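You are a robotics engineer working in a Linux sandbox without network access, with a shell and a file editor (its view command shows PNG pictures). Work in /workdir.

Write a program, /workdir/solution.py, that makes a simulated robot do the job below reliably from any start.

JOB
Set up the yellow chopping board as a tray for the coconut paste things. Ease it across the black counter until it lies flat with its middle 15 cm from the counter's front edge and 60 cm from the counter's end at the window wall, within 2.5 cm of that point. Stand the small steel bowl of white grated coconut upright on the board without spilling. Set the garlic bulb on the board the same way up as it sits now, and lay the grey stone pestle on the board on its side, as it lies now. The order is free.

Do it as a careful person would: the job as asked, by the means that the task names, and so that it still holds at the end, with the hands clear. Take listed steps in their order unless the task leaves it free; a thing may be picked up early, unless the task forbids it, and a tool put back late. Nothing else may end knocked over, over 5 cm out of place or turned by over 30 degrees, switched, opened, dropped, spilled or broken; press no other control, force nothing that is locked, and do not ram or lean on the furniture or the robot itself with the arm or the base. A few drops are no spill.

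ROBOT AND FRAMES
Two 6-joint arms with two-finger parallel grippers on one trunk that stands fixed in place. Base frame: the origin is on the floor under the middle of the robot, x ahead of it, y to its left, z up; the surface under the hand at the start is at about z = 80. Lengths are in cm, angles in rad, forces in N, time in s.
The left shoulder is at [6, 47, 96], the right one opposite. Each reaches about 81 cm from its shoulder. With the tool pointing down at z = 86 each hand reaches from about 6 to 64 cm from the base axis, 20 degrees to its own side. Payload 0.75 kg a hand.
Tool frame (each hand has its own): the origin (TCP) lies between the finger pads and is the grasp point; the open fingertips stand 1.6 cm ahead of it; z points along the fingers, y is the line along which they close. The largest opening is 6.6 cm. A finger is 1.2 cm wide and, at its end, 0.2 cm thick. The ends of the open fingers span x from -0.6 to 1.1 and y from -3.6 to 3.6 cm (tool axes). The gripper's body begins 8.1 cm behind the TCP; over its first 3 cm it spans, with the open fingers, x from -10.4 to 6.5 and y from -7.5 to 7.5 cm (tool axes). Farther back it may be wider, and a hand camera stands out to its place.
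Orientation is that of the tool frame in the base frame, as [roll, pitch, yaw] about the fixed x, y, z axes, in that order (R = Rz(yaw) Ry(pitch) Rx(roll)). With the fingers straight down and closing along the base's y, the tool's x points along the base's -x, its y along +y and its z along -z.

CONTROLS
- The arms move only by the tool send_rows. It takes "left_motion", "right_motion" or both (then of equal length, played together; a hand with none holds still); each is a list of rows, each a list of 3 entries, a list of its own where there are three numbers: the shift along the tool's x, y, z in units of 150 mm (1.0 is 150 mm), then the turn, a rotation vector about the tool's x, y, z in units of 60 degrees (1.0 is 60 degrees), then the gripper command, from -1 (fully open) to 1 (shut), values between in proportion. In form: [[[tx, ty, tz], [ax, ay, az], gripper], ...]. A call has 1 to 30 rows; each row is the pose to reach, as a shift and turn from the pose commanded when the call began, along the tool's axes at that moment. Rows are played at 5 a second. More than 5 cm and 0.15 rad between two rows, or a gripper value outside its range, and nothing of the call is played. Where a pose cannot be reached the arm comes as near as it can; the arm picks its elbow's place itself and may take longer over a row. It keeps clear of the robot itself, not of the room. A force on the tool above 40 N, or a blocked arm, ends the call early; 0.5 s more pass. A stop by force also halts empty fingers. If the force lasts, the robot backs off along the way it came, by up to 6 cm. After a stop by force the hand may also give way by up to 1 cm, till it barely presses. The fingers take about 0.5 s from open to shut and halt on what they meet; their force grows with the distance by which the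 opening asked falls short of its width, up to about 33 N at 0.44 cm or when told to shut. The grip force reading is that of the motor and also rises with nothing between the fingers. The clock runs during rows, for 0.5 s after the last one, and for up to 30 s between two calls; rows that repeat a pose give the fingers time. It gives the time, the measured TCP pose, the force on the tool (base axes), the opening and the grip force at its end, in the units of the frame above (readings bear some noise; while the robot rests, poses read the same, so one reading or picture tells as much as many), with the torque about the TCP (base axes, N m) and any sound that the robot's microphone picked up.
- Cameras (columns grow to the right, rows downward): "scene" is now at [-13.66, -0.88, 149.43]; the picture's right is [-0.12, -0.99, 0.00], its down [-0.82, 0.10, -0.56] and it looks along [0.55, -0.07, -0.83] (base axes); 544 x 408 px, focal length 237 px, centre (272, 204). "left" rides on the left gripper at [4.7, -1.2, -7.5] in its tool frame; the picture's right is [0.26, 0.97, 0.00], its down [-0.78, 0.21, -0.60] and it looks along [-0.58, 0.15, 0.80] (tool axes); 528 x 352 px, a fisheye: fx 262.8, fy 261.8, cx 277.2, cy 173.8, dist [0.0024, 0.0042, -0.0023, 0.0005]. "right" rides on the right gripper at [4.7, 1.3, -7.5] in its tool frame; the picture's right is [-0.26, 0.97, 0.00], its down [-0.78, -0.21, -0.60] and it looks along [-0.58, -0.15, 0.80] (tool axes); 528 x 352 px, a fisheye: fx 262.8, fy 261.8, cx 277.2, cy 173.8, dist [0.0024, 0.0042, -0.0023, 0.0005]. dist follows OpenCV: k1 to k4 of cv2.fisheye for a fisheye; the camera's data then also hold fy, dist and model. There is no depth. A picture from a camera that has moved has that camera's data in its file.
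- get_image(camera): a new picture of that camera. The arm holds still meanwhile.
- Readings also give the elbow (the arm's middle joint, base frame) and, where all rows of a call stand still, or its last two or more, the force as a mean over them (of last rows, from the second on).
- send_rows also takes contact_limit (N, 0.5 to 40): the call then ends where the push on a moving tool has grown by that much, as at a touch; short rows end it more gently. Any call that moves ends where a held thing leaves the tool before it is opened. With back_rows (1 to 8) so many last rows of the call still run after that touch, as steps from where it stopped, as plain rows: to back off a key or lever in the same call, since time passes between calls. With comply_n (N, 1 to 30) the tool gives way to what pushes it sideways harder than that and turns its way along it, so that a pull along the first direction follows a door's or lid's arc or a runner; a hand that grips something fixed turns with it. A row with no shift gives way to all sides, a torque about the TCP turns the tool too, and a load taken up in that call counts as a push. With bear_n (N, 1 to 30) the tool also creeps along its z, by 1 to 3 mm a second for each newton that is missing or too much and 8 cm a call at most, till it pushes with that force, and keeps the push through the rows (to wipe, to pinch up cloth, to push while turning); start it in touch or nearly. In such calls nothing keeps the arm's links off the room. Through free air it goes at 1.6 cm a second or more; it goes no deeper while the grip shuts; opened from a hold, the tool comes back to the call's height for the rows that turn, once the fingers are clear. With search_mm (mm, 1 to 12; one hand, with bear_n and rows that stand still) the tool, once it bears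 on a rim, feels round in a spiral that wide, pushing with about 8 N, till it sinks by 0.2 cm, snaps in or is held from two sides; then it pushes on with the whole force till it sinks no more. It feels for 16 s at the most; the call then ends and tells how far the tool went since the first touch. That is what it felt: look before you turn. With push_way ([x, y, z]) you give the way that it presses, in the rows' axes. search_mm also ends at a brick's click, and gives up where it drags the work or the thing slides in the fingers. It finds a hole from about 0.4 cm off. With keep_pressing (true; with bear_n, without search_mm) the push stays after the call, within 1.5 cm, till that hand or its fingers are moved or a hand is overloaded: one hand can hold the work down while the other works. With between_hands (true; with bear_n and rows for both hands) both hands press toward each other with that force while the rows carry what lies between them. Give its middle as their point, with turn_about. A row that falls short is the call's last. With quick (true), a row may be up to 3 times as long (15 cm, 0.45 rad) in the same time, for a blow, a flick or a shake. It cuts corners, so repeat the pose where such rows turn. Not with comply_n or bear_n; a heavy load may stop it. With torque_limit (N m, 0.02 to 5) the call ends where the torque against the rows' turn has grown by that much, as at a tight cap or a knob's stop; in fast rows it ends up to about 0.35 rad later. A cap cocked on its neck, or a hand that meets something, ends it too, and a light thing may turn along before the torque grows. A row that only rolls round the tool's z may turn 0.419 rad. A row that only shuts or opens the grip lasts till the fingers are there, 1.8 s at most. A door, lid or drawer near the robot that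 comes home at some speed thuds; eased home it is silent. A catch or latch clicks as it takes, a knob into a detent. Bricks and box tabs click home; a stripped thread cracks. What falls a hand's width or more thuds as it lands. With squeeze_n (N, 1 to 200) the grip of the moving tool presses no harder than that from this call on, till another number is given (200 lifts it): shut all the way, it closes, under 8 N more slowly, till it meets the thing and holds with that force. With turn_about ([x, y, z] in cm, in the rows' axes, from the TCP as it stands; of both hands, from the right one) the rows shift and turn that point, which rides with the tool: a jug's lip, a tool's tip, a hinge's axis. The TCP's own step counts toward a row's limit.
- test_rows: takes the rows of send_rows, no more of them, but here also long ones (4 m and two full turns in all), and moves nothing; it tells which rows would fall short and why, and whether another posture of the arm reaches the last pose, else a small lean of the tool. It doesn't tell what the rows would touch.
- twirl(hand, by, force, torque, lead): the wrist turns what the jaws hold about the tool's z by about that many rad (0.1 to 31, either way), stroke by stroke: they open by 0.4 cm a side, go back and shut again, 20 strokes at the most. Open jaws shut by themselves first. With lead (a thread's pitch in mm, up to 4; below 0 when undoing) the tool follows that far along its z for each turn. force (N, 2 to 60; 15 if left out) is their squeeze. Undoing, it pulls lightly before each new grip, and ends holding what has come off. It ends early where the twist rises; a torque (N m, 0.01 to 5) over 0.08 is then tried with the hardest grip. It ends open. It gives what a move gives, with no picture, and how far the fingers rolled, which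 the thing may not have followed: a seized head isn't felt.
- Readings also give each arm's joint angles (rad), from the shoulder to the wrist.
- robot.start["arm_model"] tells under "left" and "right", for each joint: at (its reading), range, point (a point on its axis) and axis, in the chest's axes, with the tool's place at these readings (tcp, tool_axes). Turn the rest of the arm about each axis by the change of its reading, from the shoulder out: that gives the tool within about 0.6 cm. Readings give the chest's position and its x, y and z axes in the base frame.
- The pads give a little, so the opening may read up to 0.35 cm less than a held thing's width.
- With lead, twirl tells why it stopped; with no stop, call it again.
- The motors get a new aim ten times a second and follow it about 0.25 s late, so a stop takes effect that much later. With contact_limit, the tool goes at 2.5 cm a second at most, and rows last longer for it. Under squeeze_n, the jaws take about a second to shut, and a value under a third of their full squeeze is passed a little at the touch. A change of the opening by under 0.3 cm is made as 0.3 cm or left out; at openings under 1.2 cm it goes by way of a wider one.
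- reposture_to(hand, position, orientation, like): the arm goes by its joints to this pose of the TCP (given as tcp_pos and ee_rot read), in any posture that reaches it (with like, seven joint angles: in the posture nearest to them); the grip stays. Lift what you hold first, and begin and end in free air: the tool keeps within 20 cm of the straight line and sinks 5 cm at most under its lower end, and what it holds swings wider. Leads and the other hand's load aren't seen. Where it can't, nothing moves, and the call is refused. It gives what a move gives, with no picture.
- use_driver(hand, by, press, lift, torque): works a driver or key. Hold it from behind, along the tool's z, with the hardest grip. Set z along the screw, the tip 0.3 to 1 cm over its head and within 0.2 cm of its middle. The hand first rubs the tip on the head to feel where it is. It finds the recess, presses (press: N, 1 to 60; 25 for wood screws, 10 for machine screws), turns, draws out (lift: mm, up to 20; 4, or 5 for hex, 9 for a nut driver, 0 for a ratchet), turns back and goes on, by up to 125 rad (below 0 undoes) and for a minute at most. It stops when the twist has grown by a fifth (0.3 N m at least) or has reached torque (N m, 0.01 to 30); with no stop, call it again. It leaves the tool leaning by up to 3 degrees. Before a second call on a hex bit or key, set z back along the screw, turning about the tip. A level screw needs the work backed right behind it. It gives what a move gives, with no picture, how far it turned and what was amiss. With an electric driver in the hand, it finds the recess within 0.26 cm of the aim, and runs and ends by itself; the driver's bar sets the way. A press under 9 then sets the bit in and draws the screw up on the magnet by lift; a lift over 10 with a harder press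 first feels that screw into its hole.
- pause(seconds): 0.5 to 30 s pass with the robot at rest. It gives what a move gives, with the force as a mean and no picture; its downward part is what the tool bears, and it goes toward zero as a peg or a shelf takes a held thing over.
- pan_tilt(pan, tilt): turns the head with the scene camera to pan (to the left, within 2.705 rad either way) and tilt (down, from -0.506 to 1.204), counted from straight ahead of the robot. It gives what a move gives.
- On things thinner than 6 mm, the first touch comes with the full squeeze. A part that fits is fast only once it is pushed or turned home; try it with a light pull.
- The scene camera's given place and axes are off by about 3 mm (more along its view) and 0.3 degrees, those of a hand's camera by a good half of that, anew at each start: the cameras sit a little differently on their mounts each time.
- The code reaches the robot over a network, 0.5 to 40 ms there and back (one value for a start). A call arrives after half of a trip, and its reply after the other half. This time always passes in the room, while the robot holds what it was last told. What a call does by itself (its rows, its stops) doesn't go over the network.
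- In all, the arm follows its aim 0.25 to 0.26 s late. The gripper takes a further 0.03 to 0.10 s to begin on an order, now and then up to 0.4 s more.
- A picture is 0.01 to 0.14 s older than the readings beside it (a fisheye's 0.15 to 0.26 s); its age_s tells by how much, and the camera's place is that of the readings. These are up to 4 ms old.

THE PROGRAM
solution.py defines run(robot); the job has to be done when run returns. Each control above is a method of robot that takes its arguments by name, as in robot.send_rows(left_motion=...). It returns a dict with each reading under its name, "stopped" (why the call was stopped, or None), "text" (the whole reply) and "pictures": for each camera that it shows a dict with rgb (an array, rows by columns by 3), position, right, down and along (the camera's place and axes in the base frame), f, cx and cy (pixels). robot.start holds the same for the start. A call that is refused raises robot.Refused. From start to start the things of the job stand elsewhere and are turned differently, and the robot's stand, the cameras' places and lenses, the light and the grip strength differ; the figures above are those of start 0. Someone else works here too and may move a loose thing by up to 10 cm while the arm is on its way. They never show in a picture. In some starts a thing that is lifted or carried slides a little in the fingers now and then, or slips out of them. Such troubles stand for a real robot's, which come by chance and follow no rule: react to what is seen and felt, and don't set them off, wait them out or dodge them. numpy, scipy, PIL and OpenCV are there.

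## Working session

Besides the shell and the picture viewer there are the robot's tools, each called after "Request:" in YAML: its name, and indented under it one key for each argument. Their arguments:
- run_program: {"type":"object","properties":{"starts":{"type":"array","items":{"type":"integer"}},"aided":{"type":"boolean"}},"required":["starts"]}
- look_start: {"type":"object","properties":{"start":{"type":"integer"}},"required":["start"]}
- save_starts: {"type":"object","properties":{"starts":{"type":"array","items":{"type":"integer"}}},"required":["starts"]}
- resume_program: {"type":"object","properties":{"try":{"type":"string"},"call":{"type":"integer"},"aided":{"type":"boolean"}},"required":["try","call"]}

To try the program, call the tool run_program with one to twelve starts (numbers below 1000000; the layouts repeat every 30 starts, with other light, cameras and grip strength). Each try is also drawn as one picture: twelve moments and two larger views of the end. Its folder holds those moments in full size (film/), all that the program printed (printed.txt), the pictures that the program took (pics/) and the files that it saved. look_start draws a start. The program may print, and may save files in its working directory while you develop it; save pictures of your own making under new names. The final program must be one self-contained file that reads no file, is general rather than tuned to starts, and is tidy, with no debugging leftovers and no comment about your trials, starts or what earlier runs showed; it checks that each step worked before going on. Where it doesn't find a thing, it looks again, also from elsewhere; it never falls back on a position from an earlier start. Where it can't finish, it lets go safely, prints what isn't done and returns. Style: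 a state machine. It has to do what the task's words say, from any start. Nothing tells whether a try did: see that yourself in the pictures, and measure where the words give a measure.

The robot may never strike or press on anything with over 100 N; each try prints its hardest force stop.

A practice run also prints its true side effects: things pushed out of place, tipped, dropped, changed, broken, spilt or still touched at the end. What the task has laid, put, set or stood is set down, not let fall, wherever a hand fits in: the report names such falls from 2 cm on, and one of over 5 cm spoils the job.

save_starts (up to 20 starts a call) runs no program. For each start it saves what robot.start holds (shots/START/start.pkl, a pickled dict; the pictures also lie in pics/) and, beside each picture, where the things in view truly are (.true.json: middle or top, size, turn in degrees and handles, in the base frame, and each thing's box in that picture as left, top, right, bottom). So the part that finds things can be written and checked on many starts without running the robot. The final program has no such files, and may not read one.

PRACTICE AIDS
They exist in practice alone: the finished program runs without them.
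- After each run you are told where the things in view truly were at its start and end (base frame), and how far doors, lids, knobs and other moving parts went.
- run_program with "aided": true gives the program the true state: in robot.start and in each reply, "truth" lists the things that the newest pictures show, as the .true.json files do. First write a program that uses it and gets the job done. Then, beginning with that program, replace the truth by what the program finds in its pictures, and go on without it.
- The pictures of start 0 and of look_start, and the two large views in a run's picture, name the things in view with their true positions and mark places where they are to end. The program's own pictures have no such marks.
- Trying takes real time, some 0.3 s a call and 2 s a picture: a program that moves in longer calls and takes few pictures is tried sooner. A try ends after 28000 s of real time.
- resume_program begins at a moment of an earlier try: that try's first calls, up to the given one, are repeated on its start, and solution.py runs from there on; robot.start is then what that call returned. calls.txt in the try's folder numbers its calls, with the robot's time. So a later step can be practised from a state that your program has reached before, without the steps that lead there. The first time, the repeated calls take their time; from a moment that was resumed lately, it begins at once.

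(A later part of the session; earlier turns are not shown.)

```bash
cd /workdir; sed -n 420,800p solution.py
```

```text
                         for i, j in itertools.product(np.linspace(-0.85, 0.85, 7), repeat=2)])


def covered(points, eye, centres, radii):
    """Whether each point's line of sight passes through one of the spheres."""
    along = unit(points - eye) @ (centres - eye).T
    return np.any((norm(centres - eye) ** 2 - along ** 2 < radii ** 2) & (along > 0), axis=-1)


def finger_balls(pose, opening):
    """Spheres that fill the two fingers."""
    along, radii = np.array([[1.25, 0.6, -0.2, -1.2, -2.4, -3.8, -5.4, -7.0],
                             [0.35, 0.5, 0.7, 1.0, 1.4, 1.8, 2.0, 2.0]])
    local = [np.c_[np.full(8, 0.2), sign * (opening / 2 + radii - 0.1), along] for sign in (-1, 1)]
    return pose.p + np.vstack(local) @ pose.R.T, np.tile(radii, 2)


# ---------------------------------------------------------------- pictures

WALL_GLARE = 0.4     # how far the bright wall seems to reach over the dark counter


class View:
    """A picture with its camera. `pale` shows white and grey things, `yellow` the board."""

    def __init__(self, picture, fingers=None):
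        self.eye = np.array(picture["position"], float)
        self.axes = np.array([picture["right"], picture["down"], picture["along"]], float)
        self.focal = np.array([picture["f"], picture.get("fy", picture["f"])])
        self.middle = np.array([picture["cx"], picture["cy"]]) - 0.5
        self.distortion = picture["dist"] if picture.get("model") == "fisheye" else None
        self.fingers = fingers
        rgb = np.asarray(picture["rgb"], np.float32)
        red, green, blue = np.moveaxis(rgb, 2, 0)
        high, low = rgb.max(axis=2), rgb.min(axis=2)
        self.grey = rgb.mean(axis=2)
        self.pale = np.maximum(low - 0.7 * np.maximum(0.72 * high - low, 0), 0)
        self.yellow = np.maximum(np.minimum(red, green) - blue - 2 * np.maximum(
            0.78 * red - green, 0) - 2 * np.maximum(green - red - 10, 0), 0)

    def project(self, points):
        local = (points - self.eye) @ self.axes.T
        if self.distortion is None:
            scale = 1 / np.maximum(local[..., 2], 1e-3)
        else:
            radius = np.maximum(norm(local[..., :2]), 1e-6)
            angle = np.arctan2(radius, local[..., 2])
            scale = angle * np.polyval(np.r_[self.distortion[::-1], 1.0], angle ** 2) / radius
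        return self.middle + self.focal * local[..., :2] * scale[..., None]

    def sample(self, image, points):
        uv = self.project(points)
        return ndimage.map_coordinates(image, [uv[..., 1], uv[..., 0]], order=1, mode="nearest")

    def shows(self, points):
        uv = self.project(points)
        inside = np.all((uv > 3) & (uv < np.array(self.grey.shape[::-1]) - 4), axis=-1)
        if self.fingers is not None:
            inside &= ~covered(points, self.eye, *self.fingers) & (norm(uv - self.middle) < 265)
        return inside

    def smoothed(self, image, size, place):
        """The image blurred over that many cm at the place."""
        pixels = size * self.focal[0] / norm(place - self.eye)
        return cv2.GaussianBlur(image, (0, 0), max(pixels, 0.3))


def plane_grid(xs, ys, z):
    x, y = np.meshgrid(xs, ys, indexing="ij")
    return np.stack([x, y, np.full_like(x, z)], axis=-1)


def find_edges(view, image, points, normals, reach):
    """Along each normal, the distance to the sharpest fall in the image, and its relative size."""
    step, half = 0.06, 4
    count = int(reach / step) + half
    offsets = np.arange(-count, count + 1) * step
    profiles = view.sample(image, points[:, None] + offsets[:, None] * normals[:, None])
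    means = ndimage.uniform_filter1d(profiles, 2 * half - 1, axis=1, mode="nearest")
    inner, outer, offsets = means[:, :-2 * half], means[:, 2 * half:], offsets[half:-half]
    fall = (inner - outer) / np.sqrt(inner + outer + 20) * np.exp(-0.3 * (offsets / reach) ** 2)
    best = np.argmax(fall, axis=1)
    rows = np.arange(len(points))
    return offsets[best], ((inner - outer) / (inner + outer + 20))[rows, best]


def visible_outline(view, thing):
    points, normals = thing.outline(view.eye)
    shown = view.shows(points + 0.2 * normals)
    return points[shown], normals[shown]


def best_shift(view, image, thing, radius):
    """The shift across the line of sight that lays the thing's outline best on the edges."""
    points, normals = thing.outline(view.eye)
    ray = unit(thing.centre - view.eye)
    side = unit(np.cross(ray, UP + 1e-3))
    steps = np.arange(-radius, radius + 0.01, 0.3)
    shifts = np.array([a * side + b * np.cross(ray, side) for a in steps for b in steps])
    moved = points + shifts[:, None]
    inner, outer = (view.sample(image, moved + step * normals) for step in (-0.45, 0.45))
    shown = view.shows(moved)
    contrast = np.clip((inner - outer) / (inner + outer + 20) / 0.3, -1, 1)
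    score = np.sum(contrast * shown, axis=1) / (shown.sum(axis=1) + 0.2 * len(points))
    return shifts[np.argmax(score - 0.1 * (norm(shifts) / radius) ** 2)]


def fit_outline(view, image, thing, shift_spread, turn_spread, search=0.0,
                reaches=(1.0, 0.6, 0.4, 0.3, 0.3)):
    """Move the thing onto its outline in the image and rate the match from 0 to 1.

    The spreads tell how far it may be expected to shift along, and turn about, x, y and z.
    """
    image = view.smoothed(image, thing.grain, thing.centre)
    prior = np.diag(1 / np.r_[shift_spread, turn_spread])
    gone = np.zeros(6)
    if search:
        gone[:3] = best_shift(view, view.smoothed(image, 0.2, thing.centre), thing, search)
        thing.centre = thing.centre + gone[:3]
    thing.match = 0.0
    for reach in reaches:
        points, normals = visible_outline(view, thing)
        if len(points) < 10:
            return thing
        offsets, contrast = find_edges(view, image, points, normals, reach)
        rows = np.c_[normals, np.cross(points - thing.centre, normals)]
        trust = np.clip(contrast / 0.12, 0, 1) * np.sqrt(40 / len(points)) / 0.15
        change = np.zeros(6)
        for scale in (reach, 0.4 * reach, 0.15, 0.12):
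            weights = trust / np.sqrt(1 + ((offsets - rows @ change) / scale) ** 2)
            change = np.linalg.lstsq(np.vstack([rows * weights[:, None], prior]),
                                     np.r_[offsets * weights, -prior @ gone], rcond=None)[0]
        gone += change
        thing.centre, thing.axis = thing.centre + change[:3], rotation(change[3:]) @ thing.axis
    points, normals = visible_outline(view, thing)
    filling = thing.filling()
    filling = filling[view.shows(filling)]
    if len(points) >= 10 and len(filling):
        offsets, contrast = find_edges(view, image, points, normals, 0.7)
        outside = np.median(view.sample(image, points + 0.8 * normals))
        inside = view.sample(image, filling)
        on_edge = np.clip(contrast / 0.12, 0, 1) * np.exp(-(offsets / 0.4) ** 4)
        thing.match = np.mean(on_edge) * np.mean(np.clip((inside / (outside + 5) - 1) / 0.4, 0, 1))
    return thing


def find_goal(view):
    """The place for the board's middle, from the counter's front edge and its end, or None.

    The front edge is the farthest strong step from the dark front face up to the top. It is
    sought beside the board, whose own edge makes such a step too.
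    """
    step = 0.1
    xs, ys = np.arange(10.0, 48.0, step), np.arange(-58.0, 58.0, 1.0)
    grid = plane_grid(xs, ys, COUNTER_Z)
    grid = grid[:, view.sample(view.yellow, grid).max(axis=0) < 60]
    if grid.shape[1] < 30:
        return None
    image = np.log(view.grey + 10)

    def slopes(yaw):
        strip = view.sample(image, grid @ rot_z(yaw).T)
        return np.median(ndimage.gaussian_filter1d(strip, 3.0, axis=0, order=1), axis=1) / step

    yaw = max(np.radians(np.arange(-8, 8.1, 0.5)), key=lambda a: np.sum(slopes(a) ** 2))
    slope = slopes(yaw)
    strong = slope > max(0.45 * slope.max(), 0.15)
    peaks = np.flatnonzero(strong & (slope == ndimage.maximum_filter1d(slope, 15)))
    if not len(peaks):
        return None
    front = xs[peaks[-1]]
    ys = np.arange(-95.0, -35.0, step)
    strip = view.sample(view.grey, plane_grid(front + np.arange(2.0, 18.0, 0.5), ys, COUNTER_Z)
                        @ rot_z(yaw).T)
    rise = -np.median(ndimage.gaussian_filter1d(strip, 3.0, axis=1, order=1), axis=0) / step
    if rise.max() < 40:
        return None
    end = ys[np.argmax(rise)] - WALL_GLARE
    return rot_z(yaw) @ [front + GOAL_FROM_FRONT, end + GOAL_FROM_END, BOARD_Z]


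def find_board(view, area):
    grid = plane_grid(*area, BOARD_Z)
    yellow = view.sample(view.yellow, grid)
    mask = ndimage.binary_opening(yellow > max(0.5 * np.percentile(yellow, 98), 40), iterations=2)
    labels, count = ndimage.label(mask)
    if not count:
        return None
    sizes = np.bincount(labels.ravel())[1:]
    points = grid[np.isin(labels, 1 + np.flatnonzero(sizes > 0.1 * sizes.max()))]
    centre, sides, degrees = cv2.minAreaRect(points[:, :2].astype(np.float32))
    yaw = np.radians(degrees + (90 if sides[0] > sides[1] else 0))
    return refit_board(view, Board(centre, direction(yaw)))


def refit_board(view, board):
    fit_outline(view, view.yellow, board, [3, 3, 1e-3], [1e-4, 1e-4, 0.2],
                reaches=(2.5, 1.5, 1.0, 0.6, 0.5))
    return board if board.match > 0.4 else None


def find_thing(view, kind, area, board, known, last=None):
    """Search the counter for a thing of this kind, apart from those that are known already.

    A find scores a little more near where the thing was last seen or set down.
    """
    grid = plane_grid(*area, COUNTER_Z + kind.height + 0.4)
    cell = area[0][1] - area[0][0]
    pale = view.sample(view.pale, grid)
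    dark = np.median(pale)
    image = np.maximum(view.pale, dark)
    lit = np.clip((pale / dark - 1.25) / (2.0 if kind is Garlic else 0.9), 0, 1).astype(np.float32)
    for other in known:
        centres, radii = other.balls()
        lit[covered(grid.reshape(-1, 3), view.eye, centres, radii + 0.5).reshape(lit.shape)] = 0
    span = np.arange(-32, 33) * cell
    yaws = np.radians(np.arange(0, 180, 10)) if kind.half_length else [0.0]
    scores = []
    for yaw in yaws:
        local = np.abs(plane_grid(span, span, 0.0) @ rot_z(yaw))
        away = np.hypot(np.maximum(local[..., 0] - kind.half_length, 0), local[..., 1]) - kind.girth
        inside, around = away < -0.4, (away > 0.5) & (away < 1.7)
        kernel = inside / inside.sum() - around / around.sum()
        scores.append(cv2.filter2D(lit, -1, kernel.astype(np.float32)))
    score, best_yaw = np.max(scores, axis=0), np.argmax(scores, axis=0)
    peaks = np.argwhere((score == ndimage.maximum_filter(score, 13)) & (score > 0.25))
    found = []
    for i, j in sorted(peaks, key=lambda ij: -score[tuple(ij)])[:4]:
        support = BOARD_Z if board and board.depth(grid[i, j]) > 0 else COUNTER_Z
        ray = grid[i, j] - view.eye
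        place = view.eye + ray * (support + kind.height - view.eye[2]) / ray[2]
        for flip in (0.0, np.pi) if kind.half_length else (0.0,):
            thing = kind.resting(place, support, yaws[best_yaw[i, j]] + flip)
            fit_outline(view, image, thing, [2, 2, 1e-3], [1e-4, 1e-4, 0.2])
            familiar = last is not None and norm(thing.centre - last.centre) < 4.0
            thing.score = thing.match + score[i, j] + 0.15 * familiar
            found.append(thing)
    return max((thing for thing in found if thing.match > 0.4 and thing.score > kind.sure - 0.35),
               key=lambda thing: thing.score, default=None)


# ---------------------------------------------------------------- planning

CARRY_OVER_Z = BOARD_Z + 5.4
CLUTTER_Z = COUNTER_Z + 2.4
STAND_OFF = 7.0
BODY = np.array([[x, y, -9.6] for x in np.linspace(-9.0, 5.0, 6) for y in np.linspace(-6, 6, 5)])

Plan = namedtuple("Plan", "cost arm grip place slot carry_z", defaults=(None, None, None))


def cheapest(plans):
    return min((plan for plan in plans if plan.cost < np.inf), key=lambda p: p.cost, default=None)


def gap(a, b):
    """The least distance between two sets of spheres."""
    return np.min(norm(a[0][:, None] - b[0]) - a[1][:, None] - b[1])


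def hand_balls(pose, opening):
    centres, radii = finger_balls(pose, opening)
    return np.vstack([centres, pose.p + BODY @ pose.R.T]), np.r_[radii, np.full(len(BODY), 1.6)]


def shortfall(value, wanted):
    return max(wanted - value, 0.0) ** 2


def strain(arm, pose, easy_stretch=53.0):
    """The cost of a pose: it grows towards full stretch, a straight wrist and the joints' ends."""
    stretch = arm.stretch(pose)
    roll, pitch, spin = np.abs(arm.joints(pose)[3:])
    if not 17 < stretch < 59.6 or pitch > 1.8 or spin > 2.1:
        return np.inf
    return (0.12 * shortfall(easy_stretch, stretch) + 30 * shortfall(pitch, 0.35)
            + 2 * shortfall(1.7, spin) + 3 * shortfall(0.8, roll))


def crowding(pose, opening, obstacles):
    """The cost of coming near the obstacles, and of bringing the hand's body near the counter."""
    hand = hand_balls(pose, opening)
    room = min([gap(hand, balls) for balls in obstacles], default=np.inf)
    under = np.min((hand[0][:, 2] - hand[1])[-len(BODY):]) - CLUTTER_Z
    if room < 0 or under < -0.6:
        return np.inf
    return 2 * shortfall(room, 1.5) + 2 * shortfall(under, 1.0)


def carried(thing, grip, pose):
    """Where a thing that was taken at the grip pose is when the tool has that pose."""
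    turn = pose.R @ grip.R.T
    return type(thing)(pose.p + turn @ (thing.centre - grip.p), turn @ thing.axis)


def above_board(grip, opening, board):
    """The grip, raised as far as the fingertips need where they are over the board."""
    centres, radii = finger_balls(grip, opening)
    lowest = np.min((centres[:, 2] - radii)[board.depth(centres) > -radii], initial=np.inf)
    return shifted(grip, max(BOARD_Z + 0.1 - lowest, 0.0) * UP)


def free_slots(thing, board, others):
    """Ways for the thing to rest on the board, as (cost, thing), the best first."""
    yaws = np.radians([0, -12, 12, -25, 25, -50, 50, 90]) if thing.half_length else [0.0]
    obstacles, slots = [other.balls() for other in others], []
    for x, y, yaw in itertools.product(np.arange(-8, 8.1), np.arange(-12, 12.1), yaws):
        laid = thing.resting(board.place([x, y]), BOARD_Z, board.yaw + yaw)
        margin = board.depth(laid.spine()).min() - thing.foot
        if margin > 0.7:
            cost = 0.25 * norm(np.subtract([x, y], thing.slot)) + abs(yaw)
            slots.append((cost + shortfall(margin, 2.2), laid))
    roomy = []
    for cost, laid in sorted(slots, key=lambda slot: slot[0])[:400]:
        room = min([gap(laid.balls(), balls) for balls in obstacles], default=np.inf)
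        if room > 0.7:
            roomy.append((cost + shortfall(room, 2.5), laid))
    return sorted(roomy, key=lambda slot: slot[0])[:14]


def carry_path(grip, place, carry_z):
    """Tool poses from over the grip to over the place; the turn is done before the way ends."""
    rise = (carry_z - BOARD_Z) * UP
    start = Pose(at_height(grip.p, place.p[2]) + rise, grip.R)
    end = shifted(place, rise)
    return [Pose(between(start, end, share).p, between(start, end, min(share / 0.75, 1)).R)
            for share in np.linspace(0, 1, 9)]


def plan_placing(arm, thing, grip, slots, others):
    """The best way to set down a thing that is held at the grip pose, or None."""
    obstacles, options = [other.balls() for other in others], []
    for slot_cost, laid in slots:
        if thing.half_length:
            turns = wrap(heading(laid.axis) - heading(thing.axis) + np.array([0, np.pi]))
        else:
            turns = arm.bearing(laid.centre) - arm.bearing(thing.centre) + np.arange(-2, 3) * 0.3
        for turn in turns:
            place = Pose(laid.centre + rot_z(turn) @ (grip.p - thing.centre), rot_z(turn) @ grip.R)
            cost = slot_cost + 0.4 * abs(turn) + strain(arm, place)
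            if cost < np.inf:
                options.append((cost + crowding(place, thing.opening, obstacles), place, laid))
    plans = []
    for cost, place, laid in sorted(options, key=lambda option: option[0])[:4]:
        for extra, carry_z in ((0.0, BOARD_Z + thing.clearance), (4.0, CARRY_OVER_Z)):
            path = carry_path(grip, place, carry_z)
            moving = [balls for pose in path for balls in (
                carried(thing, grip, pose).balls(), hand_balls(pose, thing.widths[1]))]
            if all(gap(a, b) > 0.4 for a in moving for b in obstacles) or extra:
                total = cost + extra + max(strain(arm, pose) for pose in path) / 2
                plans.append(Plan(total, arm, grip, place, laid, carry_z))
                break
    return cheapest(plans)


def plan_transfer(arms, thing, board, others):
    """The best way to take the thing and set it on the board, or None."""
    obstacles, options = [other.balls() for other in others], []
    for arm in arms:
        for cost, grip in thing.grips(arm):
            grip = above_board(grip, thing.opening, board)
            cost += strain(arm, grip) + strain(arm, backed_off(grip, STAND_OFF)) / 2
            options.append((cost + crowding(grip, thing.opening, obstacles), arm, grip))
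    slots, best = free_slots(thing, board, others), None
    for cost, arm, grip in sorted(options, key=lambda option: option[0]):
        if cost >= (best.cost if best else np.inf):
            break
        plan = plan_placing(arm, thing, grip, slots, others)
        if plan and (best is None or cost + plan.cost < best.cost):
            best = plan._replace(cost=cost + plan.cost)
    return best


def plan_slide(arms, board, goal, things):
    """The best way to touch the board near its middle with shut fingertips, or None."""
    obstacles = [thing.balls() for thing in things]
    staying = [thing.balls() for thing in things if not on_board(thing, board)]
    spots, plans = itertools.product(np.arange(-6, 6.1, 1.5), repeat=2), []
    for arm, spot, lean in itertools.product(arms, spots, (0.3, 0.45, 0.6, 0.72)):
        tool = leaning(arm.bearing((board.centre + goal) / 2), lean)
        touch = Pose(board.place(spot) - tool @ [1.0, 0.0, 1.6], tool)
```

```bash
cd /workdir; sed -n 800,1132p solution.py
```

```text
        touch = Pose(board.place(spot) - tool @ [1.0, 0.0, 1.6], tool)
        end = shifted(touch, goal - board.centre)
        cost = norm(np.array(spot)) + lean + strain(arm, touch, 50) + strain(arm, end, 50)
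        cost += crowding(touch, 0.0, obstacles) + crowding(end, 0.0, staying)
        plans.append(Plan(cost, arm, touch))
    return cheapest(plans)


def in_the_way(thing, board, goal):
    """Whether the board would push the thing, or come too near it to take it, as it slides."""
    room = 3.0 if isinstance(thing, Garlic) else 1.2
    return any(Board(between_point, board.axis).depth(thing.spine()).max() > -thing.foot - room
               for between_point in np.linspace(board.centre, goal, 12))


def on_board(thing, board):
    return board.depth(thing.spine()).min() > thing.foot


def support_under(thing, board):
    return BOARD_Z if board.depth(thing.centre) > 0 else COUNTER_Z


def follow(thing, grip, seen):
    """The grip, moved along with the thing to where it is seen, but kept near its height."""
    turn = rot_z(wrap(heading(seen.axis) - heading(thing.axis)) if thing.half_length else 0.0)
    place = seen.centre + turn @ (grip.p - thing.centre)
    place[2] = np.clip(place[2], grip.p[2] - 0.2, grip.p[2] + 0.4)
    return Pose(place, turn @ grip.R)


# ---------------------------------------------------------------- the job

KINDS = (Garlic, Bowl, Pestle)
HEAD_POSES = ((-0.1, 0.85), (-0.45, 0.8), (0.35, 0.95))
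TRAVEL_Z = 94.0
BOARD_AIM = 1.2
BOARD_PRESS = 10.5
BOARD_LAG = 0.9
MAX_TRIES = 7
MAX_MISHAPS = 25


class Job:
    """The state machine. Each state does one step, checks it and returns the next state.

    survey -> choose -> touch_board -> slide_board -> survey
                     -> approach -> take -> carry -> set_down -> survey
                     -> finish
    A step that fails leads to recover, and from there back to carry or survey.
    """

    def __init__(self, robot):
        self.robot = robot
        self.arms = [Arm(robot, "left"), Arm(robot, "right")]
        self.head = None
        self.goal = self.board = None
        self.goal_readings = []
        self.things = {}
        self.tries = Counter()
        self.mishaps = 0
        self.arm = self.thing = None     # the arm at work and the thing that it is after
        self.grip = None                 # the tool pose that goes with the thing's place
        self.plan = None

    def run(self):
        state = self.survey
        while state:
            try:
                state = state()
            except (Interrupted, self.robot.Refused) as mishap:
                print(f"{state.__name__}: {mishap}")
                self.mishaps += 1
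                state = self.recover if self.mishaps < MAX_MISHAPS + 3 else self.finish

    # -- states

    def survey(self):
        """Find the goal, the board and the three things, with the arms out of the way."""
        for arm in self.arms:
            if arm.pose.p[2] < TRAVEL_Z:
                arm.move(Pose(at_height(arm.pose.p, TRAVEL_Z), arm.pose.R), speed=8.0, free=False)
            arm.go_to_rest()
        last, self.things = self.things, {}
        self.board = self.arm = self.thing = None
        for count, view in enumerate(self.views()):
            if count == 0 or self.goal is None:
                self.measure_goal(view)
            if self.goal is None:
                continue
            self.board = self.board or find_board(view, self.area(-20))
            for kind in (Bowl, Pestle, Garlic):
                others = [thing for other, thing in self.things.items() if other is not kind]
                thing = find_thing(view, kind, self.area(-15.5), self.board, others, last.get(kind))
                if thing and (kind not in self.things or thing.score > self.things[kind].score):
                    self.things[kind] = thing
            if self.board and sum(t.score > t.sure for t in self.things.values()) == len(KINDS):
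                break
        return self.choose if self.board and self.mishaps < MAX_MISHAPS else self.finish

    def choose(self):
        """Pick the next step. What lies in the board's way goes onto it before it slides."""
        steps = waiting = [self.things[kind] for kind in KINDS
                           if kind in self.things and not on_board(self.things[kind], self.board)]
        if norm(self.goal - self.board.centre) > BOARD_AIM:
            blocking = [thing for thing in waiting if in_the_way(thing, self.board, self.goal)]
            steps = blocking + [self.board] + [thing for thing in waiting if thing not in blocking]
        for step in steps:
            if self.tries[type(step)] >= MAX_TRIES:
                continue
            self.thing = None if step is self.board else step
            if self.thing:
                self.plan = plan_transfer(self.arms, step, self.board, self.others())
            else:
                self.plan = plan_slide(self.arms, self.board, self.goal, self.others())
            if self.plan:
                self.arm, self.grip = self.plan.arm, self.plan.grip
                self.tries[type(step)] += 1
                return self.approach if self.thing else self.touch_board
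        return self.finish

    def touch_board(self):
        """Put the shut fingertips on the board."""
        arm, touch = self.arm, self.grip
        arm.opening = 0.0
        arm.move(Pose(at_height(touch.p, TRAVEL_Z), touch.R), shifted(touch, 5.5 * UP), speed=12.0)
        if self.scene_changed():
            raise Interrupted("something has been moved")
        arm.move(shifted(touch, 1.2 * UP), speed=5.0)
        self.lower(touch)
        return self.slide_board

    def slide_board(self):
        """Press on the board and draw it along until the head sees it at the goal."""
        arm = self.arm
        burden = sum(thing.weight for thing in self.others() if on_board(thing, self.board))
        burden += min(self.tries[Board] - 1, 2)
        arm.move(arm.pose, press=BOARD_PRESS, free=False)
        target = shifted(arm.pose, BOARD_LAG * unit(self.goal - self.board.centre))
        for _ in range(4):
            start, shift = arm.pose, self.goal - self.board.centre
            if norm(shift) < 0.6:
                break
            # Drawing the hand in eases its push, so a laden or stubborn board then needs more.
            inward = max(-unit(shift) @ direction(arm.bearing(start.p)), 0.0)
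            target, press = shifted(target, shift), BOARD_PRESS + 1.2 * inward * burden
            arm.move(target, speed=3.0, press=press, free=False)
            expected = Board(self.board.centre + arm.pose.p - start.p, self.board.axis)
            board = self.locate_board(self.look(), expected)
            if board is None or norm(board.centre - expected.centre) > 2.5:
                raise Interrupted("the board does not follow the fingers")
            self.board = board
        arm.relax()
        arm.move(shifted(arm.pose, 3.0 * UP), speed=3.0, free=False)
        return self.survey

    def approach(self):
        """Bring the open hand to the thing, and aim anew with the hand's camera as it nears."""
        arm, hover = self.arm, backed_off(self.grip, STAND_OFF)
        arm.opening = self.thing.opening
        arm.move(Pose(at_height(hover.p, TRAVEL_Z), hover.R), hover, speed=12.0)
        planned = expected = self.thing
        for distance, search in ((3.8, 3.0), (0.0, 1.5), (0.0, 1.2)):
            seen = self.inspect(expected, search)
            if seen is None:
                raise Interrupted(f"the {self.thing.name} is not where it was")
            self.thing, expected = seen, seen if expected is planned else expected
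            arm.settle(backed_off(follow(planned, self.plan.grip, seen), distance))
        return self.take

    def take(self):
        """Shut the hand on the thing and lift it."""
        arm, thing = self.arm, self.thing
        arm.set_opening(0.0, thing.squeeze, rows=3)
        if not self.holding():
            raise Interrupted(f"the {thing.name} is not between the fingers")
        seen = self.inspect(thing, 1.5) or thing
        support = support_under(thing, self.board)
        self.thing = thing.resting(seen.centre, support, heading(seen.axis))
        self.grip, arm.load = arm.pose, thing.weight
        arm.move(shifted(arm.pose, (self.plan.carry_z - support) * UP), speed=2.5, free=False)
        return self.carry

    def carry(self):
        """Carry the thing low, to just over its place on the board."""
        self.check_hold()
        self.scene_changed()
        slots = free_slots(self.thing, self.board, self.others())
        plan = plan_placing(self.arm, self.thing, self.grip, slots, self.others())
        if plan is None:
            raise Interrupted(f"there is no place for the {self.thing.name}")
        self.plan = plan
        self.arm.move(*carry_path(plan.grip, plan.place, plan.carry_z), speed=4.0)
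        self.check_hold()
        if self.scene_changed():
            raise Interrupted("something has been moved")
        return self.set_down

    def set_down(self):
        """Lower the thing until the board bears it, let go and draw the hand back."""
        arm = self.arm
        drop = at_height(self.plan.slot.centre - self.thing.centre, BOARD_Z - self.thing.support)
        place = shifted(self.grip, drop)
        if norm(arm.pose.p - place.p - UP) > 0.6:
            arm.move(shifted(place, UP), speed=3.0)
        self.lower(place)
        self.release()
        self.things[type(self.thing)] = self.plan.slot
        return self.survey

    def recover(self):
        """Carry on with what is still held, or else put it down, let go and draw the hand back."""
        if self.holding():
            if self.mishaps % 4 and self.mishaps < MAX_MISHAPS:
                return self.carry
            thing = carried(self.thing, self.grip, self.arm.pose)
            with suppress(Interrupted):
                self.lower(shifted(self.arm.pose, (BOARD_Z - thing.support) * UP))
        if self.arm and self.arm.pose.p[2] < TRAVEL_Z:
            self.release()
        return self.survey

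    def finish(self):
        """Tell what is not done."""
        undone = [f"the {kind.name} is not on the board" for kind in KINDS
                  if not (self.board and kind in self.things
                          and on_board(self.things[kind], self.board))]
        if self.board is None or norm(self.goal - self.board.centre) > 2.0:
            undone.insert(0, "the board is not at its place")
        print("Not done: " + "; ".join(undone) if undone else "The tray is set.")
        return None

    # -- parts of steps

    def others(self):
        return [thing for kind, thing in self.things.items() if kind is not type(self.thing)]

    def holding(self):
        if not (self.arm and self.thing) or self.arm.opening > 0:
            return False
        return self.thing.widths[0] < self.arm.width < self.thing.widths[1]

    def check_hold(self):
        """Make sure that the thing has come along with the hand, and see how it sits now."""
        if not self.holding():
            raise Interrupted(f"the {self.thing.name} has slipped out")
        expected = carried(self.thing, self.grip, self.arm.pose)
        seen = self.inspect(expected, 1.8) or expected
        self.thing = seen if norm(seen.centre - expected.centre) > seen.doubt else expected
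        self.grip = self.arm.pose

    def lower(self, pose):
        """Go down to about this pose, until the hand stays behind its aim."""
        for depth in np.arange(0.55, 3.0, 0.45):
            self.arm.move(shifted(pose, -depth * UP), speed=2.0, free=False)
            if self.arm.pose.p[2] > pose.p[2] - depth + 0.3:
                return
        raise Interrupted("nothing bears the hand")

    def release(self):
        """Let go and draw back. Empty fingers stay shut, so as not to sweep what lies by them."""
        arm = self.arm
        arm.load = 0.0
        arm.relax()
        if self.thing and arm.width > 0.05:
            arm.set_opening(self.thing.opening, rows=2)
        arm.move(backed_off(arm.pose, 6.0), speed=5.0, free=False)

    # -- looking

    def area(self, nearest):
        """The x and y values of the counter that is searched; x begins `nearest` from the goal."""
        return self.goal[0] + np.arange(nearest, 32, 0.3), self.goal[1] + np.arange(-57, 66, 0.3)

    def look(self, head=HEAD_POSES[0]):
        if head != self.head:
            self.robot.pan_tilt(pan=head[0], tilt=head[1])
            self.head = head
        reply = self.robot.get_image(camera="scene")
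        return View(reply["pictures"]["scene"])

    def look_from(self, arm):
        reply = self.robot.get_image(camera=arm.side)
        return View(reply["pictures"][arm.side], finger_balls(arm.pose, arm.width))

    def views(self):
        """Ever new views of the counter: from the head, and then from each hand."""
        for head in HEAD_POSES:
            yield self.look(head)
        for arm in self.arms:
            inward = -np.sign(arm.shoulder[1])
            arm.move(Pose(arm.shoulder + [28.0, 22.0 * inward, 9.0], leaning(0.3 * inward, 0.0)))
            view = self.look_from(arm)
            arm.go_to_rest()
            yield view

    def measure_goal(self, view):
        """Measure the goal once more; it is taken as the median of all the measurements."""
        goal = find_goal(view)
        if goal is not None:
            self.goal_readings.append(goal)
            self.goal = np.median(self.goal_readings, axis=0)

    def inspect(self, expected, search):
        """The thing as the hand's camera shows it near where it is expected, or None."""
        view = self.look_from(self.arm)
        seen = type(expected)(expected.centre, expected.axis)
        fit_outline(view, view.pale, seen, [2.0, 2.0, 0.6], [0.1, 0.1, 0.2], search)
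        return seen if seen.match > 0.5 else None

    def locate_board(self, view, expected):
        """The board near where it is expected, or else anywhere on the counter, or None."""
        board = refit_board(view, expected)
        if board is None or board.match < 0.5:
            board = max(board, find_board(view, self.area(-20)), key=lambda b: b.match if b else 0)
        return board

    def scene_changed(self):
        """Look past the arm; note and tell whether the board or another thing has been moved."""
        view, changed = self.look(), False
        board = self.locate_board(view, Board(self.board.centre, self.board.axis))
        if board and norm(board.place(BOARD_HALF) - self.board.place(BOARD_HALF)) > 1.3:
            self.board, changed = board, True
        for old in self.others():
            known = [thing for thing in (self.thing, *self.others()) if thing and thing is not old]
            new = find_thing(view, type(old), self.area(-15.5), self.board, known)
            if new and new.score > new.sure and norm(new.centre - old.centre) > 2.5:
                self.things[type(old)], changed = new, True
        return changed


def run(robot):
    Job(robot).run()
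```

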